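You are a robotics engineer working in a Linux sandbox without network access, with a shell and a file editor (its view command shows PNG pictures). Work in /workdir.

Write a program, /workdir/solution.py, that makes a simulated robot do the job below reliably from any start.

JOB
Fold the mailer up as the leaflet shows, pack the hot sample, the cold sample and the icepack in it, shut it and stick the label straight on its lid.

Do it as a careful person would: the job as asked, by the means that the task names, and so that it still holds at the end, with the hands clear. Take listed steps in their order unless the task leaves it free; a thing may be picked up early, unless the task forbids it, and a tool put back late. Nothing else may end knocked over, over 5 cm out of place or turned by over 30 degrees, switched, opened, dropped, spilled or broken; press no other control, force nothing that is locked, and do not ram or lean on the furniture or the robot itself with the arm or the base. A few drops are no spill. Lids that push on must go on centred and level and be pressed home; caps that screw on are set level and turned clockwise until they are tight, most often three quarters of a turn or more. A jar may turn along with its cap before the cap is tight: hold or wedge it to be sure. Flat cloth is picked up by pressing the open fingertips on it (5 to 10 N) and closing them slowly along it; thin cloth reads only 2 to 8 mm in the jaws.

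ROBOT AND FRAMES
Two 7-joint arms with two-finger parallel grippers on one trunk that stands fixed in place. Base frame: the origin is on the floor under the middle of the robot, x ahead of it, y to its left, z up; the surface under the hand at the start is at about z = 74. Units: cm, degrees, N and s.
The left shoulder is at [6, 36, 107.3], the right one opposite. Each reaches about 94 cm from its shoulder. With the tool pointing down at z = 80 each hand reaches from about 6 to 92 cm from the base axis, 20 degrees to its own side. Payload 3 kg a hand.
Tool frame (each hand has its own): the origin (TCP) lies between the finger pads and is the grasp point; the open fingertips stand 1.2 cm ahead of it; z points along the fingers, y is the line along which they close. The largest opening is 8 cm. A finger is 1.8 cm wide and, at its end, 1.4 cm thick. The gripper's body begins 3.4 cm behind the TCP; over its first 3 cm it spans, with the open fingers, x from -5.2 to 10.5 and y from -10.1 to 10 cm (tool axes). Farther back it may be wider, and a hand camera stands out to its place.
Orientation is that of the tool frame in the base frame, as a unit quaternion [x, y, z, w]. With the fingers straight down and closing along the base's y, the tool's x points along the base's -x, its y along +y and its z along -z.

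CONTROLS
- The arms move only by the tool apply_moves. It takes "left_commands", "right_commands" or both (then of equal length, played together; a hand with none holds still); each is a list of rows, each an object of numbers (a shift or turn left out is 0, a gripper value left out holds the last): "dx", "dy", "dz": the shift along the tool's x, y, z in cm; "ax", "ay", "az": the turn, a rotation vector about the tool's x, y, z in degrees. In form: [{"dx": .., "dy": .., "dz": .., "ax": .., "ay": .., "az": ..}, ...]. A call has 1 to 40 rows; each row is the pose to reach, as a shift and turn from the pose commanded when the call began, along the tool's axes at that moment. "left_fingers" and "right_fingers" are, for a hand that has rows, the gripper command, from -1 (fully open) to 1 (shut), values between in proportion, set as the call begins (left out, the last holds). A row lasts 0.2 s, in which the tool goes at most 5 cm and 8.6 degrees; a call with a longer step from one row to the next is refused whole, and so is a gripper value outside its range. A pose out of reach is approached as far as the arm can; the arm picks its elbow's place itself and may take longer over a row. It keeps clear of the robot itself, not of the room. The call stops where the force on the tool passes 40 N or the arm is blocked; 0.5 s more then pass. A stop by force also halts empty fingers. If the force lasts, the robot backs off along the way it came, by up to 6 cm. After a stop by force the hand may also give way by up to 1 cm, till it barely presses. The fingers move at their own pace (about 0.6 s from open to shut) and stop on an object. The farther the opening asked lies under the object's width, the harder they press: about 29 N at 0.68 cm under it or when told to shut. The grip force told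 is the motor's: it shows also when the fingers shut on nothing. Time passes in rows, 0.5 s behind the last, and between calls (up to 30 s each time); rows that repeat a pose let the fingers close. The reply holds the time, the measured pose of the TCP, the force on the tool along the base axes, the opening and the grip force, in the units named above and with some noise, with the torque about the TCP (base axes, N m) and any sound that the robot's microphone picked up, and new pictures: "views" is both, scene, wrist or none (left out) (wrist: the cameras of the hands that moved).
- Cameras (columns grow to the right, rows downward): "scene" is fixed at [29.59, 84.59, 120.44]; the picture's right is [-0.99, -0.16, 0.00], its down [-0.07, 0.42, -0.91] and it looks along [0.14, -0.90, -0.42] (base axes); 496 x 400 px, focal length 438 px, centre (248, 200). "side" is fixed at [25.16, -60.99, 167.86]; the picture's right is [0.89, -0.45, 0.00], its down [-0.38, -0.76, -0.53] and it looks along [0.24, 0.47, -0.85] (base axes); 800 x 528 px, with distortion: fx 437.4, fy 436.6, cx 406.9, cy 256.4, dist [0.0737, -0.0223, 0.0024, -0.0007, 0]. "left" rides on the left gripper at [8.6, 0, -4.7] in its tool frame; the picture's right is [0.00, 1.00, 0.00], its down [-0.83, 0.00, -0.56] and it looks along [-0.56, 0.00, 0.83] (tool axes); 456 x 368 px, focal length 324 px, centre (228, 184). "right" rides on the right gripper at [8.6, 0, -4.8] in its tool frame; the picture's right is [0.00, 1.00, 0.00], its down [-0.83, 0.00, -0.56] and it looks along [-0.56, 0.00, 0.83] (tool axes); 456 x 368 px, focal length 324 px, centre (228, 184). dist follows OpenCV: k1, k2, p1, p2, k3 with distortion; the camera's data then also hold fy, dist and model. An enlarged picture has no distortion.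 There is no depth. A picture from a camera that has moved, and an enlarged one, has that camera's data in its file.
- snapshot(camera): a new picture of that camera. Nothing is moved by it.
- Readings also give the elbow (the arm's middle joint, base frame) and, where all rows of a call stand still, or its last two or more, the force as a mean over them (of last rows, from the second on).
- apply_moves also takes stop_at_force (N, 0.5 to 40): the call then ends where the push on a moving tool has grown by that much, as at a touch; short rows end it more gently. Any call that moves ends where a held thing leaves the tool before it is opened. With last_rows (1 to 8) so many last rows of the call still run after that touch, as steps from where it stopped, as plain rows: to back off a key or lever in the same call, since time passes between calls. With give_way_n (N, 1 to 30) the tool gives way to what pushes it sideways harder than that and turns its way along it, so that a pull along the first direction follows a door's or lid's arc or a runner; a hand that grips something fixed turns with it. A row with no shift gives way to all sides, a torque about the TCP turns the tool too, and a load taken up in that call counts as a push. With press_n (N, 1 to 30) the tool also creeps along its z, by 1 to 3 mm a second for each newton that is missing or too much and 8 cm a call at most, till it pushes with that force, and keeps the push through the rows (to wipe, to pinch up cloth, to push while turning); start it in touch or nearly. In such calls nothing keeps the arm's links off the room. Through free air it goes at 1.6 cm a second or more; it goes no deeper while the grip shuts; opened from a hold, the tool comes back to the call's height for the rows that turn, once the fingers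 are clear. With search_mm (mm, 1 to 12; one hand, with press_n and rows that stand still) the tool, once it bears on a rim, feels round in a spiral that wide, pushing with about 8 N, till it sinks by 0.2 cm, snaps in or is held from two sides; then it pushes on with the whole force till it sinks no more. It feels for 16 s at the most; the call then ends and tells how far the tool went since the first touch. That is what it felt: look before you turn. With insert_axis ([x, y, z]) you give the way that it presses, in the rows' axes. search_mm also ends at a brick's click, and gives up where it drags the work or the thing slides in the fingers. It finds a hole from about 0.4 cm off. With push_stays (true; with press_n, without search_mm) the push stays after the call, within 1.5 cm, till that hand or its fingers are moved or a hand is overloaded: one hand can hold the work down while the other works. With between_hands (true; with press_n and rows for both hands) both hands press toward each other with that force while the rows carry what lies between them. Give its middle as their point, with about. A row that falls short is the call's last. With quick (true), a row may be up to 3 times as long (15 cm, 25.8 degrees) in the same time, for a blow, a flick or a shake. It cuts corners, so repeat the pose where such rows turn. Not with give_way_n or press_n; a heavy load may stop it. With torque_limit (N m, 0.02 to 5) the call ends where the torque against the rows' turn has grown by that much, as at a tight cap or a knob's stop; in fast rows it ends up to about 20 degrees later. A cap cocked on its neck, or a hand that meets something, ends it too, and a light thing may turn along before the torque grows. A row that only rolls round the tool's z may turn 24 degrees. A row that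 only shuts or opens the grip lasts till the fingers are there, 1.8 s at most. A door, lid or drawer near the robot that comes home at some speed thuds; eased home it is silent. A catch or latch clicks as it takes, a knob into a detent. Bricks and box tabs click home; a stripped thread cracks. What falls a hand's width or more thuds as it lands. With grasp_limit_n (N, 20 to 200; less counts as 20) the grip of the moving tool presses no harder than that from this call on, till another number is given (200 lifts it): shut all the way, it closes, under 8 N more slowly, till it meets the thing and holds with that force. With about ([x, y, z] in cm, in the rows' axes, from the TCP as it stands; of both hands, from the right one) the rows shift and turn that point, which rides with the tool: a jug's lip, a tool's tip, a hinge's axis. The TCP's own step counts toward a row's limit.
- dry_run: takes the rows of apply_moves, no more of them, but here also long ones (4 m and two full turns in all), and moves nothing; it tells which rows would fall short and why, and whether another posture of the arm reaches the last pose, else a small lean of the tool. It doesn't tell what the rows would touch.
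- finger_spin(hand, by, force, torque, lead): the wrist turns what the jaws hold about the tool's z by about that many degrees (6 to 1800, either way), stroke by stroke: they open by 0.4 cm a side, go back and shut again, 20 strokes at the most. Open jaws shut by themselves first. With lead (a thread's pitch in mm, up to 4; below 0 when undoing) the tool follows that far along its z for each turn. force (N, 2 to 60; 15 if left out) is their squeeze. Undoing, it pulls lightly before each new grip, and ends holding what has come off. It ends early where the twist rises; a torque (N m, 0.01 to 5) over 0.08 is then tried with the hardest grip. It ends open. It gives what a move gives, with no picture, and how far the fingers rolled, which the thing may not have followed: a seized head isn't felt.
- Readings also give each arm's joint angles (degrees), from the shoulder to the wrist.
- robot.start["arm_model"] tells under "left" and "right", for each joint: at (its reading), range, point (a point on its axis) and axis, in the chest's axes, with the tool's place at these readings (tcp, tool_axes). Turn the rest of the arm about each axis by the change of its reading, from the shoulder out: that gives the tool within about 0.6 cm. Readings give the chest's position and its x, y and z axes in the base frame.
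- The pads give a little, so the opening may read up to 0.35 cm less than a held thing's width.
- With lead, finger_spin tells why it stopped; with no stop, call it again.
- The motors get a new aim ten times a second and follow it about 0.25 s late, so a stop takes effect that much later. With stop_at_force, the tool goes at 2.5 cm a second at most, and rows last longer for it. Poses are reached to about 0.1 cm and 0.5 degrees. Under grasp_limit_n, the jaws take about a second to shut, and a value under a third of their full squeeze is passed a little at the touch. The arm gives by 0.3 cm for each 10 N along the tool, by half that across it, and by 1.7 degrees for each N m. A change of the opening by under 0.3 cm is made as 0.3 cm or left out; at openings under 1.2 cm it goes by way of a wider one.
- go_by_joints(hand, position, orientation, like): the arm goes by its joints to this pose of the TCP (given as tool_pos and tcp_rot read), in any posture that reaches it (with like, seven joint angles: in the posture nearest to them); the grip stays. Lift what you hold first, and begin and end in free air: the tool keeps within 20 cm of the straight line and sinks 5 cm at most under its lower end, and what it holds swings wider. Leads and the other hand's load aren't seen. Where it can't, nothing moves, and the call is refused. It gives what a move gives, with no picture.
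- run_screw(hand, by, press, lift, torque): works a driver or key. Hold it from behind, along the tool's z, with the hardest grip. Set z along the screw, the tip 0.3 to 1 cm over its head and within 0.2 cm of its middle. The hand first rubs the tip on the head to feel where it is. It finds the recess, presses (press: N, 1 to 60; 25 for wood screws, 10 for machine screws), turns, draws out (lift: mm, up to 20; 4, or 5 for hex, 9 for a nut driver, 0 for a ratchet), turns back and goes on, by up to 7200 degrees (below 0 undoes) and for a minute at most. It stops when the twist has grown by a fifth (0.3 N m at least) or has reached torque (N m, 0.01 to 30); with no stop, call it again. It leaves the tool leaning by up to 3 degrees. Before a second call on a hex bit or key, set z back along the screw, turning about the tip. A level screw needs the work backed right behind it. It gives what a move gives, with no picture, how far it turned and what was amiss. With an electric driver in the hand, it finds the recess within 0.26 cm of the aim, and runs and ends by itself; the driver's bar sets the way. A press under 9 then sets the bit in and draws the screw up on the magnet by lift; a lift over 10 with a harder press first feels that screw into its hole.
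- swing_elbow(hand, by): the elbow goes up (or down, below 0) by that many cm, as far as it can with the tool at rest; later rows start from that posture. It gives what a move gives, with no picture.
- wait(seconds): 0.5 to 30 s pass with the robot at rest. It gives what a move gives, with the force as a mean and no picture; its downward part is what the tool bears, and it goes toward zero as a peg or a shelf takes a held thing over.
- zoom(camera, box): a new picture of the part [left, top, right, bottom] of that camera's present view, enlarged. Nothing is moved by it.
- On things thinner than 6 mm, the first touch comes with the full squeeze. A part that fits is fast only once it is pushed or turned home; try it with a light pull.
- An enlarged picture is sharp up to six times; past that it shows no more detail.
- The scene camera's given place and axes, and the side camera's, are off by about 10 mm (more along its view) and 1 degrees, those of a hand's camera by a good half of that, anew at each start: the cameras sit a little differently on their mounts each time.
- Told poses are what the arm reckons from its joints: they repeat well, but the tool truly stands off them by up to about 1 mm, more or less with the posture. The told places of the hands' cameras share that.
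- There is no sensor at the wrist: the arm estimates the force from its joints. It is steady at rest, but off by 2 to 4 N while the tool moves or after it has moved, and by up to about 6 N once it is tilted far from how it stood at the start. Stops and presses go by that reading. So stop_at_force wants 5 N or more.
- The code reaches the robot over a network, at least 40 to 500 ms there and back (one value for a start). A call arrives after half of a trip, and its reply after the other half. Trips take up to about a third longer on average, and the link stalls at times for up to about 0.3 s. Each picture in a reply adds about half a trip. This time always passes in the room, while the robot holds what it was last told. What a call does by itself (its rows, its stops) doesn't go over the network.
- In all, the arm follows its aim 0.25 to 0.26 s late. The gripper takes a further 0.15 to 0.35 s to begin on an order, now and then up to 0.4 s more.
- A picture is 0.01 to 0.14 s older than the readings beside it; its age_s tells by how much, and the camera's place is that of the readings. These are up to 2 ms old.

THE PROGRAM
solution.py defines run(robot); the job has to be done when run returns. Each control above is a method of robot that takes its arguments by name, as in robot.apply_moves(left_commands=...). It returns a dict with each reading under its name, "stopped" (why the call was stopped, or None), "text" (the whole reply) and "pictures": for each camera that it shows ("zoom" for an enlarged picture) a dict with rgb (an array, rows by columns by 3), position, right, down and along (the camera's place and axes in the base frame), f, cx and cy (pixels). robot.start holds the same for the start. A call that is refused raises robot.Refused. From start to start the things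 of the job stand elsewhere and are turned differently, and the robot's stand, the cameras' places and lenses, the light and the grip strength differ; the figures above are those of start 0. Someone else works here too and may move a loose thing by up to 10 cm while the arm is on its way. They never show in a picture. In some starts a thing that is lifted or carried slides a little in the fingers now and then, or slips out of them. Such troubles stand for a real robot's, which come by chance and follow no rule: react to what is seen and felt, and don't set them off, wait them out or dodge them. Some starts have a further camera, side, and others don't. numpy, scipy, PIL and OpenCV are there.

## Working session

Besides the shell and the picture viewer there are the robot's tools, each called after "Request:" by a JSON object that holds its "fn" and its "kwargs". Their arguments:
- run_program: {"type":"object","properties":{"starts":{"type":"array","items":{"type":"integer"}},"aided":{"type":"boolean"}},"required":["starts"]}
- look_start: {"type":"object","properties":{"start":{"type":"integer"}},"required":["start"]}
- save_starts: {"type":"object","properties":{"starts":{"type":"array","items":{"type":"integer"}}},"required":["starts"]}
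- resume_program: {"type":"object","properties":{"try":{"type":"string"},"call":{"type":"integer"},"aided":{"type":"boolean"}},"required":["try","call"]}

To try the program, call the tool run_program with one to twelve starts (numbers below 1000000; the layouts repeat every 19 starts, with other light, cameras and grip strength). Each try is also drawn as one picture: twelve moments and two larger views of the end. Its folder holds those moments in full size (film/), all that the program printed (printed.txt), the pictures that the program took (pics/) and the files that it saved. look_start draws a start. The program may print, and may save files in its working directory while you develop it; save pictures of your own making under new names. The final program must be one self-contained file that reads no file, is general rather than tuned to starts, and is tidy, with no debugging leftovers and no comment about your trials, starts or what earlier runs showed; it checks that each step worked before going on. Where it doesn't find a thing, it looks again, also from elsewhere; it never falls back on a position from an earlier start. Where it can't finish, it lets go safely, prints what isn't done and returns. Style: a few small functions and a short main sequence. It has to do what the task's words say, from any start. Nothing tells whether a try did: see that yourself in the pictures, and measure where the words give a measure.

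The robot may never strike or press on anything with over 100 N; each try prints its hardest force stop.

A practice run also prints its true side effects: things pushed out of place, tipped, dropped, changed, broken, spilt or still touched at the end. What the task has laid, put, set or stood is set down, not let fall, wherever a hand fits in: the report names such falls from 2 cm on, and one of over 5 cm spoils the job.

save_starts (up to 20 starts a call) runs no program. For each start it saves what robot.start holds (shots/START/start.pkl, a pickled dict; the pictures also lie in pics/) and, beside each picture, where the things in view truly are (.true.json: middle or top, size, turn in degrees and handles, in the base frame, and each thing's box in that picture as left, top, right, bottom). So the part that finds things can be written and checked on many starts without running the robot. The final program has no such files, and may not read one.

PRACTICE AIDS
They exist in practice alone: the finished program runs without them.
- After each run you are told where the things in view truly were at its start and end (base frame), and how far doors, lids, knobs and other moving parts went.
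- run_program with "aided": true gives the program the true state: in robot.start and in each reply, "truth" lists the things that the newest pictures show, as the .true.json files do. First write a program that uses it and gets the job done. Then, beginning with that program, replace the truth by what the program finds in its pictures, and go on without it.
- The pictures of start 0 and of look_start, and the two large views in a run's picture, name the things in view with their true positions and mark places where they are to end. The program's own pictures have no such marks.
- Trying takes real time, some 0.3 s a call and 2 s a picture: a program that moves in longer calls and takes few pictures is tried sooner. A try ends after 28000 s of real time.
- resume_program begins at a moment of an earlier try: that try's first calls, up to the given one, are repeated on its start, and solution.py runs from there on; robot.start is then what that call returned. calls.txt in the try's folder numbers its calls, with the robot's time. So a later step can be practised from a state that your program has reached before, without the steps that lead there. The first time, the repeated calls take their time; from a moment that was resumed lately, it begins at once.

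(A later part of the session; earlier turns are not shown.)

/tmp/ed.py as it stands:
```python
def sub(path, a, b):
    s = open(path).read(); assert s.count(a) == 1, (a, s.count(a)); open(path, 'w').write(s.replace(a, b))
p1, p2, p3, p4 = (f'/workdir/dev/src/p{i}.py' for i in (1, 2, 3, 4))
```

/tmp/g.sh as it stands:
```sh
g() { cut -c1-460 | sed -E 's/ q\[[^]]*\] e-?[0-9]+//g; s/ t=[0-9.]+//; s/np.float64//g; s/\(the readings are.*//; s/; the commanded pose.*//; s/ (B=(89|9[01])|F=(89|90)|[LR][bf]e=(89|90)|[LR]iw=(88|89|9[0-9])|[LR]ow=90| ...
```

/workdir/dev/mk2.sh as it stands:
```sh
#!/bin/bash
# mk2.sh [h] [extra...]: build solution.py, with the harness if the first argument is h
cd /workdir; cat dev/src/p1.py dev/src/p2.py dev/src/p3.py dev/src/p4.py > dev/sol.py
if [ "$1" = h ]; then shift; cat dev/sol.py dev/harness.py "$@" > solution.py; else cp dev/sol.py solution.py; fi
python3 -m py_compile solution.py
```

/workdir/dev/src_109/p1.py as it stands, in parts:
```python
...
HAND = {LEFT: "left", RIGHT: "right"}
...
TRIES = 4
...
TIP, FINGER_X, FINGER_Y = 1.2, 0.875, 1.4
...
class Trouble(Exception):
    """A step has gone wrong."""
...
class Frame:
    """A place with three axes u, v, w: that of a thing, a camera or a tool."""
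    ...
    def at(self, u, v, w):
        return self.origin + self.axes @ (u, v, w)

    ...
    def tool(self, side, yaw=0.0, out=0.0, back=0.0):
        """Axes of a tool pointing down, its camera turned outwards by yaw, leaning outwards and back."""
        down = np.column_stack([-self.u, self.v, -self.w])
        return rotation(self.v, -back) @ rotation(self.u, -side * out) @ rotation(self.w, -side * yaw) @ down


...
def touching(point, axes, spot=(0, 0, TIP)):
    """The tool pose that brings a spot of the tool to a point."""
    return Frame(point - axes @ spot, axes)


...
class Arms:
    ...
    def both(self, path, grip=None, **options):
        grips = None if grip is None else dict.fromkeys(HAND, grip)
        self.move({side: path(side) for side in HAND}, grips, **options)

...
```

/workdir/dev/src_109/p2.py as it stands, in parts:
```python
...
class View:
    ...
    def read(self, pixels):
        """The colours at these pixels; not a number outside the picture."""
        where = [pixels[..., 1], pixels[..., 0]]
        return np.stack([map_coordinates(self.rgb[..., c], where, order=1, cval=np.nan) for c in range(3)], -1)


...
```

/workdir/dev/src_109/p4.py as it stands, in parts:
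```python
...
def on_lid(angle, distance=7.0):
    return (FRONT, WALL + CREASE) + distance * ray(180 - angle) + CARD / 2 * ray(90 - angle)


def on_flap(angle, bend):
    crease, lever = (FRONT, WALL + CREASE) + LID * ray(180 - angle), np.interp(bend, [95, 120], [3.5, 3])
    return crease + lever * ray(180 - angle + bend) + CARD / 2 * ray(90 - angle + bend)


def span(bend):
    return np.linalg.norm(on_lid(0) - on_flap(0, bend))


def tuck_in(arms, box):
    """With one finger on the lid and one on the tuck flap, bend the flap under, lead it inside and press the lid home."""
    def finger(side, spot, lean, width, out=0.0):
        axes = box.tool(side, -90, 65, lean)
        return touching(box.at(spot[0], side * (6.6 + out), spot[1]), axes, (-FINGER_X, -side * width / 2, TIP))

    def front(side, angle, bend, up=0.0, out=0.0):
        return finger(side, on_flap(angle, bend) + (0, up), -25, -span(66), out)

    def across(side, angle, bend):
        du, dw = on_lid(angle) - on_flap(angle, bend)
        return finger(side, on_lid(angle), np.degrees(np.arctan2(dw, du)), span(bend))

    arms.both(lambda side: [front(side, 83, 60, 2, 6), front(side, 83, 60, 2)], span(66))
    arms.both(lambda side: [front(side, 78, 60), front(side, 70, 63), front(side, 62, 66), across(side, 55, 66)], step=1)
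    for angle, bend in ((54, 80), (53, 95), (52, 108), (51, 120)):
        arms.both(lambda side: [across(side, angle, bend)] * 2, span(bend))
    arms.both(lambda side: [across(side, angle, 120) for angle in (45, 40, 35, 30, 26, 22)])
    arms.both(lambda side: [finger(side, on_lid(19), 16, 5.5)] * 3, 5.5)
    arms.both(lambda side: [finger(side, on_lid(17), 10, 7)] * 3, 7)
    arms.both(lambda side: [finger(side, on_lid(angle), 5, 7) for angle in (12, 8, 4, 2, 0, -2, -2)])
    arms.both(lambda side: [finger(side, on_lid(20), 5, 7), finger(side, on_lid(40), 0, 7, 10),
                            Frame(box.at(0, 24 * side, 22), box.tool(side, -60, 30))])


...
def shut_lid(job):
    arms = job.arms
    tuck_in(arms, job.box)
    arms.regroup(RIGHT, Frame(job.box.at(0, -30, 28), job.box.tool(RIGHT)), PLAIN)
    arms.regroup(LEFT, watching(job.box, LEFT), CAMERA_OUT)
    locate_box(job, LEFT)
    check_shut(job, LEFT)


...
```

```bash
cd /workdir; cat dev/src/p1.py
```

```text
"""Fold the mailer, pack the two samples and the icepack, shut it and stick the label on its lid.

Lengths are in cm, angles in degrees. A side is +1 (left) or -1 (right), for the hands and for the mailer's halves.
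The mailer's frame lies under the middle of its floor: u points from the front wall to the lid, v to the left, w up.
"""
import re
from contextlib import suppress

import cv2
import numpy as np
from scipy.ndimage import distance_transform_edt, gaussian_filter, map_coordinates
from scipy.optimize import least_squares
from scipy.spatial.transform import Rotation

LEFT, RIGHT = 1, -1
HAND = {LEFT: "left", RIGHT: "right"}
X, Y, UP = np.eye(3)
SHOULDER = {LEFT: np.array([6, 36, 107.3]), RIGHT: np.array([6, -36, 107.3])}
TABLE = 74.0
TRIES = 4

# The mailer: card thickness, height of the creases in it, half sizes of the floor, height of the walls.
CARD, CREASE, FRONT, FLANK, WALL = 0.28, 0.14, 5.9, 10.3, 6.3
LID, LID_TOP = 11.5, 6.5

# The gripper: how far the tips stand ahead of the tool point, and a finger's half width and thickness.
TIP, FINGER_X, FINGER_Y = 1.2, 0.875, 1.4
SHUT, OPEN = 0.0, 8.0

# Joint angles with the elbow high: the camera turned to the robot, turned outwards, and reaching in from the side.
PLAIN = [25, -15, 0, 150, 0, 40, 25]
CAMERA_OUT = [24, -10, -8, 149, 0, 42, -73]
SIDEWAYS = [41, 15, -25, 139, 86, 53, 36]


class Trouble(Exception):
    """A step has gone wrong."""


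class Missed(Trouble):
    """A step has gone wrong in such a way that it can be begun again."""


# ---------------------------------------------------------------------------------------------------------- geometry

def rotation(axis, angle):
    return Rotation.from_rotvec(np.radians(angle) * np.asarray(axis)).as_matrix()


def ray(angle):
    return np.array([np.cos(np.radians(angle)), np.sin(np.radians(angle))])


def rectangle(u0, u1, v0, v1):
    return np.array([(u0, v0), (u0, v1), (u1, v1), (u1, v0)], float)


def mirrored(half):
    return np.array(half + [(u, -v) for u, v in half[::-1]])


class Frame:
    """A place with three axes u, v, w: that of a thing, a camera or a tool."""

    def __init__(self, origin, axes):
        self.origin, self.axes = np.asarray(origin, float), axes
        self.u, self.v, self.w = axes.T
        self.x, self.y = self.origin[:2]
        self.heading = np.degrees(np.arctan2(self.u[1], self.u[0]))

    def at(self, u, v, w):
        return self.origin + self.axes @ (u, v, w)

    def spread(self, points):
        """Points (u, v) of this frame's plane, in the base frame."""
        return self.origin + points @ self.axes[:, :2].T

    def local(self, point):
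        return (point - self.origin) @ self.axes

    def shifted(self, u=0.0, v=0.0, w=0.0):
        return Frame(self.at(u, v, w), self.axes)

    def moved(self, offset):
        return Frame(self.origin + offset, self.axes)

    def turned(self, axis, angle, pivot):
        turn = rotation(axis, angle)
        return Frame(pivot + turn @ (self.origin - pivot), turn @ self.axes)

    def way_to(self, other):
        """The shift and the rotation vector that lead to the other frame, in this frame's axes."""
        return self.local(other.origin), Rotation.from_matrix(self.axes.T @ other.axes).as_rotvec(degrees=True)

    def apart(self, other):
        return [np.linalg.norm(part) for part in self.way_to(other)]

    def towards(self, other, share):
        shift, turn = self.way_to(other)
        return Frame(self.at(*share * shift), self.axes @ rotation(turn, share))

    def tool(self, side, yaw=0.0, out=0.0, back=0.0):
        """Axes of a tool pointing down, its camera turned outwards by yaw, leaning outwards and back."""
        down = np.column_stack([-self.u, self.v, -self.w])
        return rotation(self.v, -back) @ rotation(self.u, -side * out) @ rotation(self.w, -side * yaw) @ down


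def lying(x, y, heading=0.0, z=TABLE):
    return Frame((x, y, z), rotation(UP, heading))


def touching(point, axes, spot=(0, 0, TIP)):
    """The tool pose that brings a spot of the tool to a point."""
    return Frame(point - axes @ spot, axes)


def viewing(side, target, distance, yaw=0.0, tilt=0.0):
    """The tool pose from which its camera looks at a target, tilted from straight down."""
    axes = lying(0, 0).tool(side, yaw) @ rotation(Y, 34 - tilt)
    return touching(np.asarray(target), axes, (8.6 - 0.56 * distance, 0, -4.7 + 0.83 * distance))


# -------------------------------------------------------------------------------------------------------------- arms

class Arms:
    """Moves both hands along tool poses given in the base frame."""

    def __init__(self, robot):
        self.robot, self.reading, self.clicks = robot, robot.start, 0
        self.aim = {side: self.pose(side) for side in HAND}
        self.mount = {side: np.zeros(6) for side in HAND}
        self.gain = {}

    def pose(self, side):
        turn = Rotation.from_quat(self.reading[HAND[side] + "_tcp_rot"])
        return Frame(self.reading[HAND[side] + "_tool_pos"], turn.as_matrix())

    def opening(self, side):
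        return self.reading[HAND[side] + "_opening"]

    def force(self, side):
        return np.linalg.norm(self.reading[HAND[side] + "_wrist_force"])

    def view(self, side):
        picture = self.robot.snapshot(camera=HAND[side])["pictures"][HAND[side]]
        if side not in self.gain:
            self.gain[side] = balance(np.asarray(picture["rgb"], np.float32))
        return View(picture, self.gain[side], self.mount[side])

    def look(self, *sides):
        return [self.view(side) for side in sides]

    def rows(self, paths, step, turn, least):
        """Cut the hands' paths into common rows of at most the given step and turn."""
        rows, last = [], self.aim
        for i in range(max(map(len, paths.values()))):
            goal = {side: path[min(i, len(path) - 1)] for side, path in paths.items()}
            ways = np.array([last[side].apart(goal[side]) for side in goal])
            count = max(least, int(np.ceil((ways / (step, turn)).max())))
            rows += [{side: last[side].towards(goal[side], (k + 1) / count) for side in goal} for k in range(count)]
            last = goal
        return rows

    def send(self, rows, grips, **options):
        """Play the rows; returns why they were cut short, if they were."""
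        orders = {HAND[side] + "_fingers": 1 - width / 4 for side, width in grips.items()}
        for side in rows[0]:
            ways = [np.concatenate(self.aim[side].way_to(row[side])).tolist() for row in rows]
            orders[HAND[side] + "_commands"] = [dict(zip(("dx", "dy", "dz", "ax", "ay", "az"), way)) for way in ways]
        return self.note(self.robot.apply_moves(**orders, **options), rows[-1])

    def note(self, reading, aims):
        self.reading = reading
        self.clicks += "".join(re.findall("heard.*", reading["text"])).count("click")
        cut = reading["stopped"] or "".join(re.findall("out of reach.*", reading["text"]))
        self.aim.update({side: self.pose(side) for side in (HAND if reading["stopped"] else aims)} if cut else aims)
        return cut

    def move(self, paths, grips=None, step=4.8, turn=8.3, rows=1, slip=None):
        """Lead hands along their paths together. If a thing leaves the fingers, raise slip, or without one go on.

        After a stop by force that was only a jolt, the hands creep up to that place again and go on, twice at most.
        """
        plan, jolts = self.rows(paths, step, turn, rows), 0
        while plan:
            resting = dict(self.aim)
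            cut = self.send(plan[:40], {side: float(width) for side, width in (grips or {}).items()})
            done = int(re.search(r"row (\d+)|$", cut)[1] or 0)
            if not cut:
                plan = plan[40:]
            elif "held thing" in cut and slip:
                raise slip("it slipped from the fingers")
            elif "held thing" in cut:
                plan = self.rejoin(plan[done:] or plan[-1:], resting)
            elif re.search(r"short by [01]\.\d+ cm and [0-5]\.", cut):
                plan = plan[done:] and self.rejoin(plan[done:], resting)
            elif "force" in cut and jolts < 2 and max(map(self.force, HAND)) < 15:
                plan, jolts = self.rejoin(plan[max(done - 1, 0):] or plan[-1:], resting, 0.08), jolts + 1
            else:
                raise Trouble(cut)

    def rejoin(self, rows, resting, step=4.8):
        """The rows that are left after a stop, with a hand that has none going back to where it rested."""
        first, *others = [resting | row for row in rows]
        return self.rows({side: [first[side]] for side in HAND}, step, 8.3, 1) + others

    def go(self, side, *poses, grip=None, **options):
        self.move({side: poses}, None if grip is None else {side: grip}, **options)

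    def both(self, path, grip=None, **options):
        grips = None if grip is None else dict.fromkeys(HAND, grip)
        self.move({side: path(side) for side in HAND}, grips, **options)

    def grip(self, width, *sides):
        self.move({side: [self.aim[side]] for side in sides}, dict.fromkeys(sides, width), rows=4)

    def pinch(self, *sides, failure=Trouble):
        """Shut the fingers and make sure that card is between them, be it a little aslant."""
        self.grip(SHUT, *sides)
        if not all(0.15 < self.opening(side) < 1.1 for side in sides):
            raise failure("the fingers did not get hold of the card")

    def feel(self, side, pose):
        """Go slowly towards a pose; tells whether the hand met something on the way."""
        return self.send(self.rows({side: [pose]}, 0.6, 8.3, 1)[:40], {}, stop_at_force=9)

    def regroup(self, side, pose, posture):
        """Go to a pose in free air, if possible in a posture that leaves the joints room for what follows."""
        try:
            reading = self.robot.go_by_joints(hand=HAND[side], position=pose.origin.tolist(), like=posture,
                                              orientation=Rotation.from_matrix(pose.axes).as_quat().tolist())
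        except self.robot.Refused:
            return self.go(side, pose)
        cut = self.note(reading, {side: pose})
        if cut:
            raise Trouble(cut)

    def withdraw(self):
        """Set down what the left hand may be carrying, let go of everything and lift both hands clear."""
        if self.opening(LEFT) > 3 and self.reading["left_gripper_force"] > 10:
            self.feel(LEFT, self.aim[LEFT].moved((TABLE + 2.3 - self.aim[LEFT].origin[2]) * UP))
        for side in HAND:
            back = self.aim[side].shifted(w=-3)
            way_out = [self.aim[side]] * 4 + [back, back.moved(max(0, TABLE + 14 - back.origin[2]) * UP)]
            self.send(self.rows({side: way_out}, 3, 8, 1), {side: min(self.opening(side) + 1.5, OPEN)})
            self.aim[side] = self.pose(side)
```

```bash
cd /workdir; . /tmp/g.sh; grep -n "STEP" runs/100_start18/log.txt | g 260; sed -n '/STEP 11 /,/STEP 12 /p' runs/100_start18/log.txt | g 200 | tail -22; ls runs/100_start18 runs/100_start18/film
```

```text
5:STEP 0 find the mailer call=7 box[-0.   0.2  0.1] 0.7  ((33.5), (53.5), (-0.7))
24:STEP 1 fold up the front and back walls call=31 box[-0.   0.3  0.3] -0.5 tilt1 B=60 F=88 ((33.5), (43.1), (0.7))
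34:STEP 2 fold in the right ears call=42 box[0.  0.3 0.2] 0.0 B=62 F=83 Rfe=81 ((33.5), (42.0), (0.0))
52:STEP 3 fold in the left ears call=61 box[0.3 0.3 0.1] -1.0 B=60 F=83 Lfe=87 Rbe=83 Rfe=81 ((33.5), (42.0), (0.0))
76:STEP 4 roll in the left side call=86 box[-0.4  0.1 -0. ] 2.0 tilt90 F=86 Rbe=83 Rfe=81 ((33.5), (35.0), (0.0))
105:STEP 5 roll in the right side call=116 box[-0.3  0.1 -0. ] 1.0 tilt88 F=88 Riw=87 Rwt=93 ((33.5), (35.0), (0.0))
111:STEP 6 stand the box up call=123 box[-0.1  0.2  0.2] 0.0 Riw=87 Rwt=93 ((33.5), (46.0), (0.0))
120:STEP 7 crease the tuck flap call=133 box[-0.1  0.2  0.1] 0.0 lid=-19 tuck=60 ((33.5), (46.0), (0.0))
134:STEP 8 pack the hot sample call=148 box[-0.1  0.2  0.1] 0.3 lid=-19 tuck=60 hot[-0.2 -5.3  1.1]/1/0 ((33.5), (46.0), (-0.0))
148:STEP 9 pack the cold sample call=163 box[-0.2  0.2  0.1] 0.3 lid=-19 hot[-0.3 -5.6  1.1]/1/0 col[-0.2 -0.1  1.1]/0/0 ((33.5), (46.1), (-0.0))
162:STEP 10 pack the icepack call=178 box[-0.1  0.2  0.1] 0.3 lid=-19 hot[-0.3 -5.6  1.1]/1/0 col[-0.  -0.6  1.1]/-1/0 ice[-0.2  5.1  1.1]/-1/0 ((33.5), (46.0), (-0.0))
190:STEP 11 crease the wings call=208 box[-0.   0.5  0.2] -0.6 Lwing=172 lid=-20 Rwing=172 tuck=60 hot[-0.3 -5.3  1.2]/0/0 col[-0.1 -0.3  1.2]/-1/0 ice[-0.5  5.3  1.3]/0/0 ((33.5), (46.0), (-0.0))
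208:STEP 12 shut the lid call=228 box[0.  0.2 0.1] 0.7 Lwing=101 lid=82 Rwing=103 tuck=97 col[-0.1 -0.7  1.1]/-0/0 ((33.5), (46.0), (0.2))
221:STEP 13 peel off the label call=243 box[0.  0.2 0.1] 0.7 Lwing=101 lid=82 tuck=97 ((33.5), (46.0), (0.2))
232:STEP 14 stick the label on call=255 box[-0.1  0.2  0.1] -1.2 Lwing=101 lid=91 Rwing=103 tuck=88 lab[ 1.2 -1.8  6.5]/-89/2 ((33.5), (46.0), (0.2))
243:STEP 15 press the label on call=270  Lwing=101 lid=91 Rwing=103 tuck=88 lab[ 1.2 -1.8  6.5]/-88/2 ((33.5), (46.0), (0.3))
STEP 11 crease the wings call=208 box[-0.   0.5  0.2] -0.6 Lwing=172 lid=-20 Rwing=172 tuck=60 hot[-0.3 -5.3  1.2]/0/0 col[-0.1 -0.3  1.2]/-1/0 ice[-0.5  5.3  1.3]/0/0 ((33.5), (46.0), (-0.0))
211 bring_lid_forward:984 L* F[0, 3, 3] o0.71/18 R* F[0, -5, 2] o0.56/39 lid=6 tuck=60   
212 bring_lid_forward:985 L* F[0, 2, 3] o3.63/0 R* F[5, -3, -2] o3.56/0 Lwing=102 Rwing=104 box[-0.3  0.3  0.1] 0.4  
213 tuck_in:1013 L* F[1, 1, 1] o6.52/0 R* F[3, -3, -3] o6.45/0 lid=4 tuck=60   
214 tuck_in:1014 L* F[3, 1, 3] o6.52/0 R* F[2, -3, 1] o6.47/0 lid=31 tuck=75   
215 tuck_in:1016 L* F[0, 1, 3] o6.03/0 R* F[3, -4, 0] o5.96/0 lid=32 tuck=88   
216 tuck_in:1016 L* F[1, 2, 4] o5.45/0 R* F[2, -4, -3] o5.4/0 lid=34 tuck=99   
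217 tuck_in:1016 L* F[1, 2, 4] o4.82/2 R* F[5, -3, 0] o4.82/1 lid=35 tuck=110   
218 tuck_in:1016 L* F[0, 2, 8] o4.33/10 R* F[-1, -2, 6] o4.07/33 lid=37 tuck=115   
219 tuck_in:1017 L* F[0, 1, 5] o4.21/2 R* F[1, -2, 3] o3.89/26 lid=67 tuck=115 box[0.2 0.4 0.1] 0.4  !!['stopped in row 6 (left hand): the held thing left the tool
220 tuck_in:1017 L* F[-1, 2, 4] o4.23/3 R* F[2, -2, 1] o4.21/1 lid=69 tuck=114 box[0.4 0.4 0.1] 0.4  
221 tuck_in:1018 L* F[2, 1, 4] o5.54/1 R* F[3, -5, -1] o5.52/0 lid=71 tuck=103   
222 tuck_in:1019 L* F[0, 2, 2] o7.04/0 R* F[3, -4, -2] o7.01/0 lid=73 tuck=102   
223 tuck_in:1020 L* F[1, 3, 30] o7.06/1 R* F[-1, -4, 26] o7.01/0 lid=82 tuck=97   
224 tuck_in:1021 L* F[0, 2, 1] o7.04/0 R* F[3, -3, -1] o7.01/0 Lwing=101 lid=82 Rwing=103 tuck=97 box[-0.   0.4  0.1] 0.4  
225 regroup:225 L F[0, 2, 0] o7.04/0 R* F[3, -2, -2] o7.01/0 Lwing=101 lid=82 Rwing=103 tuck=97 box[-0.   0.4  0.1] 0.4  
226 regroup:225 L* F[1, 0, -1] o7.04/0 R F[0, -2, 0] o7.01/0 Lwing=101 lid=82 Rwing=103 tuck=97 box[-0.   0.4  0.1] 0.4  
   fit [45.97  0.15 -0.75] 0.91 err[-0.03 -0.25 -0.75]
STEP 12 shut the lid call=228 box[0.  0.2 0.1] 0.7 Lwing=101 lid=82 Rwing=103 tuck=97 col[-0.1 -0.7  1.1]/-0/0 ((33.5), (46.0), (0.2))
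runs/100_start18:
calls.txt
film
film.png
log.txt
pics
printed.txt
solution.py
steps.pkl

runs/100_start18/film:
00_0s.png
01_38s.png
02_64s.png
03_97s.png
04_126s.png
05_174s.png
06_220s.png
07_267s.png
08_314s.png
09_400s.png
10_461s.png
11_501s.png
```

```bash
cd /workdir; . /tmp/g.sh; for d in runs/09[5-7]_* runs/100_*; do echo $d $(grep "tuck_in" $d/log.txt | tail -2 | head -1 | grep -o "F\[[^]]*\]" | tr '\n' ' ') $(grep -E "STEP (12|15) " $d/log.txt | grep -oE " (lid|tuck|Lwing|Rwing)=[-0-9]+" | tr -d '\n') ; done
```

```text
runs/095_start0
runs/095_start12
runs/095_start13
runs/095_start14
runs/095_start2
runs/095_start4
runs/095_start6
runs/095_start9
runs/096_start0
runs/096_start1
runs/096_start12 F[1, -2, 0] F[0, 2, 1] Lwing=102 lid=91 Rwing=101 tuck=89 Lwing=101 lid=91 Rwing=101 tuck=88
runs/096_start16 F[0, 1, 4] F[-2, 1, 0] Lwing=101 lid=90 Rwing=101 tuck=89 Lwing=101 lid=91 Rwing=101 tuck=88
runs/096_start4
runs/097_start0 F[0, -2, 6] F[1, 2, 5] Lwing=102 lid=91 Rwing=102 tuck=88 Lwing=102 lid=92 Rwing=102 tuck=88
runs/097_start1 F[-1, 0, 6] F[1, -5, 0] Lwing=100 lid=91 Rwing=100 tuck=88 Lwing=100 lid=92 Rwing=100 tuck=88
runs/097_start13
runs/097_start16
runs/097_start2 F[0, 0, 0] F[0, 1, -2] Lwing=101 lid=91 Rwing=101 tuck=89 Lwing=101 lid=91 Rwing=101 tuck=88
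runs/097_start3
runs/097_start4
runs/097_start5
runs/097_start6
runs/097_start7 F[0, 3, 3] F[-4, 0, 0] Lwing=101 lid=91 Rwing=101 tuck=89 Lwing=101 lid=91 Rwing=101 tuck=88
runs/097_start8
runs/097_start9
runs/100_start1 F[0, 0, 7] F[0, -5, 3] Lwing=101 lid=91 Rwing=103 tuck=88 Lwing=101 lid=92 Rwing=103 tuck=88
runs/100_start10
runs/100_start11
runs/100_start13 F[-6, 5, 2] F[-2, -3, 1] Lwing=102 lid=91 Rwing=103 tuck=88 Lwing=102 lid=91 Rwing=103 tuck=88
runs/100_start14 F[3, -2, 4] F[0, -1, -3] Lwing=102 lid=91 Rwing=103 tuck=89 Lwing=102 lid=91 Rwing=103 tuck=88
runs/100_start15 F[1, 1, 3] F[-2, -1, 1] Lwing=100 lid=91 Rwing=103 tuck=88 Lwing=100 lid=91 Rwing=103 tuck=88
runs/100_start17 F[3, 2, 4] F[0, 0, 2] Lwing=101 lid=91 Rwing=103 tuck=88 Lwing=101 lid=91 Rwing=103 tuck=88
runs/100_start18 F[1, 3, 30] F[-1, -4, 26] Lwing=101 lid=82 Rwing=103 tuck=97 Lwing=101 lid=91 Rwing=103 tuck=88
runs/100_start3 F[0, 1, 1] F[1, -1, 0] Lwing=102 lid=91 Rwing=103 tuck=89 Lwing=102 lid=91 Rwing=103 tuck=88
runs/100_start4 F[-5, -3, 4] F[4, -1, 2] Lwing=102 lid=91 Rwing=103 tuck=88 Lwing=102 lid=91 Rwing=103 tuck=88
runs/100_start5 F[1, 0, 3] F[-1, -1, 4] Lwing=101 lid=91 Rwing=103 tuck=89 Lwing=101 lid=92 Rwing=103 tuck=88
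runs/100_start8 F[-1, -3, 6] F[1, 2, 13] Lwing=101 lid=47 Rwing=103 tuck=52
```

```bash
cd /workdir; . /tmp/g.sh; sed -n '/STEP 13 /,/STEP 14 /p' runs/100_start18/log.txt | g 230; echo; ls runs/108_start11; grep -E "tuck_in|STEP|filled" runs/108_start11/log.txt | g 260 | tail -24; sed -n 1,40p dev/src/p2.py
```

```text
STEP 13 peel off the label call=243 box[0.  0.2 0.1] 0.7 Lwing=101 lid=82 tuck=97 ((33.5), (46.0), (0.2))
  246 stick_label:1093 L F[0, 2, 0] o7.04/0 R* F[3, -1, -2] o0.04/39 Lwing=101 lid=82 Rwing=103 tuck=97 box[0.  0.2 0.1] 0.7 LAB[51.5, -13.1, 93.5]/-131.0/90 
   fit [45.95  0.19 -0.76] 0.91 err[-0.05 -0.21 -0.76]
  248 stick_label:1102 L F[2, 1, 0] o7.04/0 R* F[0, -1, -1] o0.04/40 Lwing=101 lid=82 Rwing=103 tuck=97 box[0.  0.2 0.1] 0.8 LAB[47.9, -1.7, 85.6]/-91.0/52 
  249 stick_label:1104 L F[2, 1, -1] o7.04/0 R* F[1, 0, 2] o0.04/39 Lwing=101 lid=86 Rwing=103 tuck=93 box[-0.1  0.2  0.1] 0.8 LAB[46.3, -1.7, 82.0]/-91.0/1 
  250 stick_label:1105 L F[1, 1, -2] o7.04/0 R* F[1, -1, 0] o4.19/0 Lwing=101 lid=90 Rwing=103 tuck=90 box[-0.6  0.2  0.1] -1.2 LAB[46.6, -1.7, 80.6]/-90.0/1 
  251 stick_label:1106 L F[2, 1, -2] o7.04/0 R* F[-2, -5, 8] o4.14/0 Lwing=101 lid=91 Rwing=103 tuck=88 box[-0.6  0.2  0.1] -1.2 LAB[46.6, -1.7, 80.5]/-90.0/2 
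  252 stick_label:1108 L F[2, 1, -2] o7.04/0 R* F[6, -2, 6] o5.59/1 Lwing=101 lid=91 Rwing=103 tuck=88 box[-0.2  0.2  0.1] -1.2 LAB[46.9, -1.6, 80.5]/-90.0/2 
  253 stick_label:1108 L F[2, 1, -2] o7.04/0 R* F[5, -1, 6] o6.8/1 Lwing=101 lid=91 Rwing=103 tuck=88 box[-0.1  0.3  0.1] -1.2 LAB[47.0, -1.6, 80.5]/-90.0/2 
  254 stick_label:1108 L F[2, 0, -1] o7.04/0 R* F[6, -2, 4] o7.99/0 Lwing=101 lid=91 Rwing=103 tuck=88 box[-0.1  0.3  0.1] -1.2 LAB[47.1, -1.6, 80.5]/-90.0/2 
  255 stick_label:1109 L F[1, 0, 0] o7.04/0 R* F[3, 0, -1] o7.99/0 Lwing=101 lid=91 Rwing=103 tuck=88 box[-0.1  0.2  0.1] -1.2 LAB[47.1, -1.6, 80.5]/-90.0/2 
STEP 14 stick the label on call=255 box[-0.1  0.2  0.1] -1.2 Lwing=101 lid=91 Rwing=103 tuck=88 lab[ 1.2 -1.8  6.5]/-89/2 ((33.5), (46.0), (0.2))

calls.txt
film
film.png
log.txt
pics
printed.txt
solution.py
steps.pkl
   filled True [0.5, 1.0, 1.5, 2.0, 2.5, 3.0, 3.5, 4.0, 4.5]
STEP 8 pack the hot sample call=19 box[-0.1 -0.1  0.1] -0.5 lid=-19 tuck=61 hot[-0.1  2.5  1.1]/0/0 ((33.5), (46.1), (0.4))
38 newly_filled:942 L* F[1, 0, 0] o8.0/0 R F[1, 2, 1] o8.0/0 lid=-19 tuck=61 box[-0.1 -0.2  0.1] -0.4  
   filled True [0.5, 1.0, 1.5, 2.0, 2.5, 3.0, 3.5, 4.0, 4.5, 5.0, 5.5, 6.0, 6.5, 7.0, 7.5, 8.0]
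STEP 9 pack the cold sample call=39 box[-0.1 -0.2  0.1] -0.4 lid=-19 tuck=61 hot[-0.1  2.2  1.1]/1/0 col[-0.5  6.3  1.9]/1/154 ((33.5), (46.1), (0.5))
58 newly_filled:942 L* F[-2, 1, -3] o8.0/0 R F[1, 0, 2] o8.0/0 lid=-19 tuck=61 box[-0.1 -0.1  0.1] -0.4  
   filled False [0.5, 1.0, 1.5, 2.0, 2.5, 3.0, 3.5, 4.0, 4.5, 5.0, 5.5, 6.0, 6.5, 7.0, 7.5, 8.0]
73 newly_filled:942 L* F[-1, -1, -2] o8.0/0 R F[-1, 1, 1] o8.0/0 lid=-19 tuck=61 box[-0.1 -0.1  0.1] -0.5  
   filled True [-4.0, -3.5, -3.0, -2.5, -2.0, -1.5, -1.0, -0.5, 0.0, 0.5, 1.0, 1.5, 2.0, 2.5, 3.0, 3.5, 4.0, 4.5, 5.0, 5.5, 6.0, 6.5, 7.0, 7.5, 8.0, 8.5]
STEP 10 pack the icepack call=74 box[-0.1 -0.1  0.1] -0.5 lid=-19 tuck=61 hot[-0.2  2.6  1.1]/-0/0 col[-0.6  6.5  2. ]/-0/152 ice[ 0.3 -2.   1.1]/-0/0 ((33.5), (46.1), (0.4))
STEP 11 crease the wings call=104 box[-0.1  0.2  0.2] -0.4 Lwing=172 lid=-20 Rwing=172 tuck=60 hot[-0.5  2.9  1.2]/1/0 col[-0.9  7.   1.2]/3/180 ice[ 0.4 -1.7  1.2]/1/0 ((33.5), (46.1), (0.2))
STEP 12 bend the lid forward call=109 box[-0.1  0.2  0.1] -0.4 Lwing=102 Rwing=104 hot[-0.8  2.8  1.1]/1/0 col[-1.2  6.9  1.1]/2/180 ice[ 0.1 -1.7  1.1]/-0/0 ((33.5), (46.1), (0.2))
112 tuck_in:1067 L* F[-2, 1, -2] o6.86/0 R* F[-2, 3, 2] o6.86/0 Lwing=102 lid=7 Rwing=104 tuck=60 box[-0.1  0.2  0.1] -0.4  
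113 tuck_in:1068 L* F[1, 0, 0] o6.9/0 R* F[-2, 0, 4] o6.86/1 Lwing=102 lid=32 Rwing=103 tuck=71 box[-0.2  0.2  0.1] -0.4  
114 tuck_in:1070 L* F[-2, 0, 1] o6.4/0 R* F[-3, -1, 3] o6.4/0 Lwing=102 lid=33 Rwing=103 tuck=86 box[-0.3  0.2  0.1] -0.4  
115 tuck_in:1070 L* F[-2, 0, 1] o5.5/2 R* F[-2, 0, 3] o5.69/0 Lwing=102 lid=33 Rwing=103 tuck=103 box[-0.4  0.1  0.1] 0.6  
116 tuck_in:1070 L* F[-5, 0, 4] o4.72/9 R* F[-5, 1, 6] o4.76/1 Lwing=102 lid=34 Rwing=103 tuck=115 box[-0.6  0.2  0.1] -0.4  
117 tuck_in:1070 L* F[-6, 3, 9] o4.52/20 R* F[-4, 1, 10] o4.52/23 Lwing=102 lid=36 Rwing=103 tuck=115 box[-0.5  0.2  0.3] -0.4 tilt1  
118 tuck_in:1071 L* F[-1, 0, 6] o4.41/16 R* F[-4, 2, 3] o4.41/15 Lwing=102 Rwing=103 tuck=115 box[0.  0.1 0.1] -0.4  
119 tuck_in:1072 L* F[-1, -1, 2] o5.54/0 R* F[-3, 1, 2] o5.54/0 Lwing=102 Rwing=103 tuck=103 box[-0.1  0.2  0.1] -0.4  
120 tuck_in:1073 L* F[-3, 0, 0] o7.02/0 R* F[-3, 1, 2] o7.02/0 Lwing=102 Rwing=103 tuck=103 box[-0.4  0.1  0.1] -0.4  
121 tuck_in:1074 L* F[-5, 2, 28] o7.02/0 R* F[-5, 0, 28] o7.06/0 Lwing=104 lid=81 Rwing=103 tuck=97 box[-0.4  0.1  0.1] -0.4  
122 tuck_in:1075 L* F[0, 0, -2] o7.02/0 R* F[-1, 0, 1] o7.02/0 Lwing=102 lid=80 Rwing=103 box[-0.4  0.1  0.1] -0.4  
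STEP 13 shut the lid call=126 box[ 0.1 -0.   0.1] -0.4 Lwing=102 lid=80 Rwing=103 tuck=98 hot[-0.6  2.7  1.1]/1/0 col[-1.   6.8  1.1]/2/180 ice[ 0.3 -1.9  1.1]/1/0 ((33.5), (45.6), (0.3))
# ------------------------------------------------------------------------------------------------------------ vision

def excess(rgb, more, less):
    return (rgb[..., more] - rgb[..., less]) / (rgb.sum(-1) + 30)


def wood(rgb):
    return excess(rgb, 0, 2) > 0.06


def balance(rgb):
    """Gains that take out a camera's colour cast, from a picture that mostly shows the wooden table."""
    tint = np.median(rgb[wood(rgb)], 0)
    return np.float32((1.21, 1.025, 0.765)) * tint.mean() / tint


def card(rgb):
    return excess(rgb, 2, 0) > 0.12


def red(rgb):
    return excess(rgb, 0, 1) > 0.12


def blue(rgb):
    return excess(rgb, 2, 1) > np.where(rgb[..., 2] > 110, 0.07, 0.15)


def teal(rgb):
    return (excess(rgb, 1, 0) > 0.09) & (excess(rgb, 2, 1) < 0.05)


def white(rgb):
    return (abs(excess(rgb, 2, 0)) < 0.06) & (rgb.min(-1) > 120)


def unlike_card(rgb):
    return excess(rgb, 2, 1) < 0.07
```

```bash
cd /workdir; python3 - <<'E'
exec(open('/tmp/ed.py').read())
sub(p4, '''    arms.both(lambda side: [finger(side, on_lid(angle), 5, 7) for angle in (12, 8, 4, 2, 0, -2, -2)])
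    arms.both(lambda side: [finger(side, on_lid(20), 5, 7), finger(side, on_lid(40), 0, 7, 10),
                            Frame(box.at(0, 24 * side, 22), box.tool(side, -60, 30))])
''', '''

def press_lid(arms, box):
    """Press the lid home. While a wing bears on something inside, ease off and shake the box to free it."""
    def press(side, angle, out=0.0):
        return lid_finger(box, side, on_lid(angle), 5, 7, out)

    for _ in range(TRIES):
        arms.both(lambda side: [press(side, angle) for angle in (12, 8, 4, 2, 0, -2, -2)])
        resisted = max(map(arms.force, HAND)) > 15
        if not resisted:
            break
        arms.both(lambda side: [press(side, 7, side * shift) for shift in (0, 1, -1, 1, -1, 0)])
    arms.both(lambda side: [press(side, 20), lid_finger(box, side, on_lid(40), 0, 7, 10),
                            Frame(box.at(0, 24 * side, 22), box.tool(side, -60, 30))])
    if resisted:
        raise Trouble("the lid would not go down")
''')
sub(p4, '''def tuck_in(arms, box):
    """With one finger on the lid and one on the tuck flap, bend the flap under, lead it inside and press the lid home."""
    def finger(side, spot, lean, width, out=0.0):
        axes = box.tool(side, -90, 65, lean)
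        return touching(box.at(spot[0], side * (6.6 + out), spot[1]), axes, (-FINGER_X, -side * width / 2, TIP))

    def front(side, angle, bend, up=0.0, out=0.0):
        return finger(side, on_flap(angle, bend) + (0, up), -25, -span(66), out)

    def across(side, angle, bend):
        du, dw = on_lid(angle) - on_flap(angle, bend)
        return finger(side, on_lid(angle), np.degrees(np.arctan2(dw, du)), span(bend))
''', '''def lid_finger(box, side, spot, lean, width, out=0.0):
    """The hand reaching in from its side, with its back finger (at a width below 0, the front one) at a spot (u, w)."""
    axes = box.tool(side, -90, 65, lean)
    return touching(box.at(spot[0], side * (6.6 + out), spot[1]), axes, (-FINGER_X, -side * width / 2, TIP))


def tuck_in(arms, box):
    """With one finger on the lid and one on the tuck flap, bend the flap under and lead it into the box."""
    def front(side, angle, bend, up=0.0, out=0.0):
        return lid_finger(box, side, on_flap(angle, bend) + (0, up), -25, -span(66), out)

    def across(side, angle, bend):
        du, dw = on_lid(angle) - on_flap(angle, bend)
        return lid_finger(box, side, on_lid(angle), np.degrees(np.arctan2(dw, du)), span(bend))
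''')
sub(p4, '''[finger(side, on_lid(19), 16, 5.5)]''', '''[lid_finger(box, side, on_lid(19), 16, 5.5)]''')
sub(p4, '''[finger(side, on_lid(17), 10, 7)]''', '''[lid_finger(box, side, on_lid(17), 10, 7)]''')
sub(p4, '''    tuck_in(arms, job.box)
''', '''    tuck_in(arms, job.box)
    press_lid(arms, job.box)
''')
E
cat > dev/x3.py <<'E'

LAST = 14
WATCH = ('press_lid',)
E
dev/mk2.sh h dev/x3.py; tail -3 runs/100_start18/calls.txt | cut -c1-100; sed -n 205,210p runs/100_start18/calls.txt | cut -c1-120
```

```text
270 500.1 s snapshot
271 500.4 s snapshot
272 500.7 s snapshot
205 395.6 s apply_moves
206 396.9 s apply_moves
207 398.2 s apply_moves
208 399.5 s apply_moves
209 399.8 s snapshot
210 400.0 s snapshot
```

Request:
{"fn": "resume_program", "kwargs": {"try": "100_start18", "call": 208, "aided": true}}

```text
start 18: the program ran to its end; ended at 441 s after 25 calls; force stops 0; side effects: none; picture: runs/110_start18/film.png
truly, at the start (base frame, cm): mailer middle [53.5, -0.5, 74.1], turned -52.0 degrees; hot sample middle [67.1, 30.3, 75.2], turned 14.0 degrees; mailer inside top [53.8, -0.3, 74.3], turned -52.0 degrees; cold sample middle [64.9, 37.5, 75.2], turned 17.0 degrees; icepack middle [62.8, 44.7, 75.2], turned 20.0 degrees; label middle [63.4, -36.2, 81.5], turned -113.0 degrees; mailer right front ear middle [54.1, -16.0, 74.1], turned to -0.0 degrees (shut 90.0, open 0.0); mailer right outer wall middle [61.7, -11.2, 74.1], turned to -0.0 degrees (shut 90.0, open 0.0); mailer right wall top middle [63.8, -14.0, 74.1], turned to 0.0 degrees (shut 90.0, open 0.0); mailer front wall middle [46.3, -6.1, 74.1], turned to 0.0 degrees (shut 90.0, open 0.0); mailer right inner wall middle [65.9, -16.7, 74.1], turned to 0.0 degrees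 (shut 90.0, open 0.0); mailer right back ear middle [68.2, -5.1, 74.1], turned to 0.0 degrees (shut 90.0, open 0.0); mailer back wall middle [60.7, 5.0, 74.1], turned to -0.0 degrees (shut 90.0, open 0.0); mailer left inner wall middle [41.0, 15.6, 74.1], turned to 0.0 degrees (shut 90.0, open 0.0); mailer left back ear middle [52.8, 14.9, 74.1], turned to 0.0 degrees (shut 90.0, open 0.0); mailer left lid wing middle [60.7, 19.6, 74.1], turned to 0.0 degrees (shut 90.0, open 0.0)
truly, at the end (base frame, cm): label middle [63.4, -36.2, 81.5], turned -113.0 degrees; mailer left wall top middle [45.3, 10.4, 80.5], turned to 88.0 degrees (shut 90.0, open 0.0); mailer right wall top middle [45.7, -9.7, 80.4], turned to 91.2 degrees (shut 90.0, open 0.0); mailer left outer wall middle [45.3, 10.7, 77.3], turned to 89.6 degrees (shut 90.0, open 0.0); mailer left lid wing middle [45.4, 9.1, 77.9], turned to 100.8 degrees (shut 90.0, open 0.0); mailer right outer wall middle [45.7, -10.0, 77.3], turned to 89.6 degrees (shut 90.0, open 0.0); mailer right inner wall middle [45.7, -9.3, 77.3], turned to 88.1 degrees (shut 90.0, open 0.0); label feeder middle [66.5, -37.5, 77.7], turned -113.0 degrees; mailer lid middle [45.5, 0.4, 80.2], turned to 91.4 degrees (shut 90.0, open 0.0); mailer front wall middle [39.5, 0.2, 77.3], turned to 89.3 degrees (shut 90.0, open 0.0); mailer back wall middle [51.3, 0.5, 77.3], turned to 91.0 degrees (shut 90.0, open 0.0); sample tray middle [64.9, 37.5, 74.4], turned 17.0 degrees
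truly, parts that move: mailer right front ear turns from 90 (shut) to 0 (open) degrees: -0 at the start, -0 to 158.2 on the way, 89.5 at the end; mailer right outer wall turns from 90 (shut) to 0 (open) degrees: -0 at the start, -0.8 to 90.4 on the way, 89.6 at the end; mailer right wall top turns from 90 (shut) to 0 (open) degrees: 0 at the start, 0 to 99.3 on the way, 91.2 at the end; mailer front wall turns from 90 (shut) to 0 (open) degrees: 0 at the start, 0 to 92.3 on the way, 89.3 at the end; mailer right inner wall turns from 90 (shut) to 0 (open) degrees: 0 at the start, 0 to 104.9 on the way, 88.1 at the end; mailer right back ear turns from 90 (shut) to 0 (open) degrees: 0 at the start, 0 to 156.3 on the way, 89.5 at the end; mailer back wall turns from 90 (shut) to 0 (open) degrees: -0 at the start, -0 to 138.1 on the way, 91 at the end; mailer left inner wall turns from 90 (shut) to 0 (open) degrees: 0 at the start, 0 to 109.9 on the way, 91.4 at the end
```

```bash
cd /workdir; . /tmp/g.sh; cat runs/110_start18/log.txt | g 220
```

```text
resumed 12 /workdir/runs/100_start18/steps.pkl
  2 bring_lid_forward:1039 L* F[0, 2, 0] o0.71/18 R* F[1, -4, 1] o0.56/38 Lwing=172 lid=6 Rwing=172 tuck=60 box[-0.   0.4  0.2] -0.6  
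  3 bring_lid_forward:1040 L* F[-1, 2, 0] o3.63/0 R* F[2, -4, -2] o3.56/0 Lwing=144 lid=2 Rwing=139 tuck=60 box[0.2 0.3 0.1] -0.6  
  4 bring_lid_forward:1041 L* F[-1, 0, 1] o3.63/0 R* F[2, -4, -2] o3.56/0 Lwing=101 Rwing=104 box[-0.   0.4  0.1] 0.4  
STEP 12 bend the lid forward call=4 box[-0.   0.4  0.1] 0.4 Lwing=101 Rwing=104 hot[-0.3 -5.4  1.1]/1/0 col[-0.1 -0.5  1.1]/0/0 ice[-0.7  5.2  1.1]/1/0 ((33.5), (46.0), (-0.0))
7 tuck_in:1072 L* F[0, 2, 2] o6.92/0 R* F[2, 0, 0] o6.86/0 Lwing=101 lid=7 Rwing=104 tuck=60 box[-0.   0.4  0.1] 0.4  
8 tuck_in:1073 L* F[1, 2, 5] o6.93/1 R* F[3, -4, -1] o6.86/0 Lwing=101 lid=32 Rwing=103 tuck=71 box[-0.1  0.4  0.1] 0.4  
9 tuck_in:1075 L* F[2, 2, 6] o6.34/0 R* F[3, -4, -1] o6.38/1 Lwing=101 lid=32 Rwing=103 tuck=86 box[-0.3  0.3  0.1] 0.4  
10 tuck_in:1075 L* F[1, 1, 4] o5.67/1 R* F[4, -4, 0] o5.68/1 Lwing=101 lid=33 Rwing=103 tuck=102 box[-0.3  0.3  0.1] 0.4  
11 tuck_in:1075 L* F[1, 0, 4] o4.82/6 R* F[4, -4, -2] o4.89/0 Lwing=101 lid=33 Rwing=103 tuck=115 box[-0.5  0.4  0.1] 0.4  
12 tuck_in:1075 L* F[-3, 2, 10] o4.63/27 R* F[0, -2, 5] o4.63/22 Lwing=101 lid=34 Rwing=103 tuck=115 box[-0.3  0.3  0.2] 0.4  
13 tuck_in:1076 L* F[0, 1, 8] o4.55/22 R* F[2, -3, 4] o4.54/20 Lwing=101 lid=65 Rwing=103 tuck=115 box[-0.1  0.4  0.1] 0.4  
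14 tuck_in:1077 L* F[2, 2, 4] o5.56/0 R* F[4, -3, 0] o5.54/1 Lwing=101 lid=69 Rwing=103 tuck=103 box[-0.1  0.4  0.1] 0.4  
15 tuck_in:1078 L* F[-1, 2, 3] o6.96/0 R* F[3, -4, -1] o6.94/0 Lwing=101 lid=72 Rwing=103 tuck=102 box[-0.5  0.4  0.1] 1.4  
16 press_lid:1087 L* F[-4, 4, 28] o6.94/0 R* F[1, -5, 22] o6.99/1 Lwing=101 lid=82 tuck=97 box[-0.5  0.4  0.1] 1.4  
17 press_lid:1091 L* F[1, 1, 1] o6.96/0 R* F[4, -4, -3] o6.94/0 Lwing=101 lid=82 tuck=96 box[-0.5  0.4  0.1] 1.4  
18 press_lid:1087 L* F[0, 2, 5] o6.96/0 R* F[4, -2, -1] o6.94/0 Lwing=101 lid=91 tuck=88 box[-0.5  0.4  0.1] 1.4  
19 press_lid:1092 L* F[0, 2, 1] o6.96/0 R* F[2, -2, 0] o6.94/0 Lwing=101 lid=91 Rwing=103 tuck=88 box[-0.5  0.4  0.1] 1.4  
20 regroup:230 L F[-1, 2, 1] o6.96/0 R* F[2, 0, 0] o6.94/0 Lwing=101 lid=91 tuck=88 box[-0.5  0.4  0.1] 1.4  
21 regroup:230 L* F[-1, 1, -3] o6.96/0 R F[2, 0, -1] o6.94/0 Lwing=101 lid=91 Rwing=103 tuck=88 box[-0.5  0.4  0.1] 1.4  
   fit [45.54  0.15  0.77] 1.0 err[ 0.04 -0.25 -0.23]
STEP 13 shut the lid call=23 box[-0.   0.2  0.1] 0.2 Lwing=101 lid=91 Rwing=103 tuck=88 ice[-0.5  5.1  1.1]/1/0 ((33.5), (45.5), (0.2))
```

```bash
cd /workdir; dev/mk2.sh h; cat > /tmp/sum.sh <<'E'
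. /tmp/g.sh
s() { for d in $(ls -d runs/$1_start* | sort -V); do echo "== $d"; grep -E "MISSED|FAILED|REFUSED" $d/log.txt | cut -c1-200; grep "!!" $d/log.txt | grep -v "held thing\|click" | g 230; grep -E "STEP 10 " $d/log.txt | grep -oE "(hot|col|ice)\[[^]]*\]/[-0-9]*/[0-9]*" | tr '\n' ' '; grep "filled" $d/log.txt | grep -v newly | tail -1 | sed -E 's/.*\[([-0-9.]+),.*, ([-0-9.]+)\]/lanes \1..\2/'; grep STEP $d/log.txt | tail -1 | g 200; done; }
E
```

```text
(no output)
```

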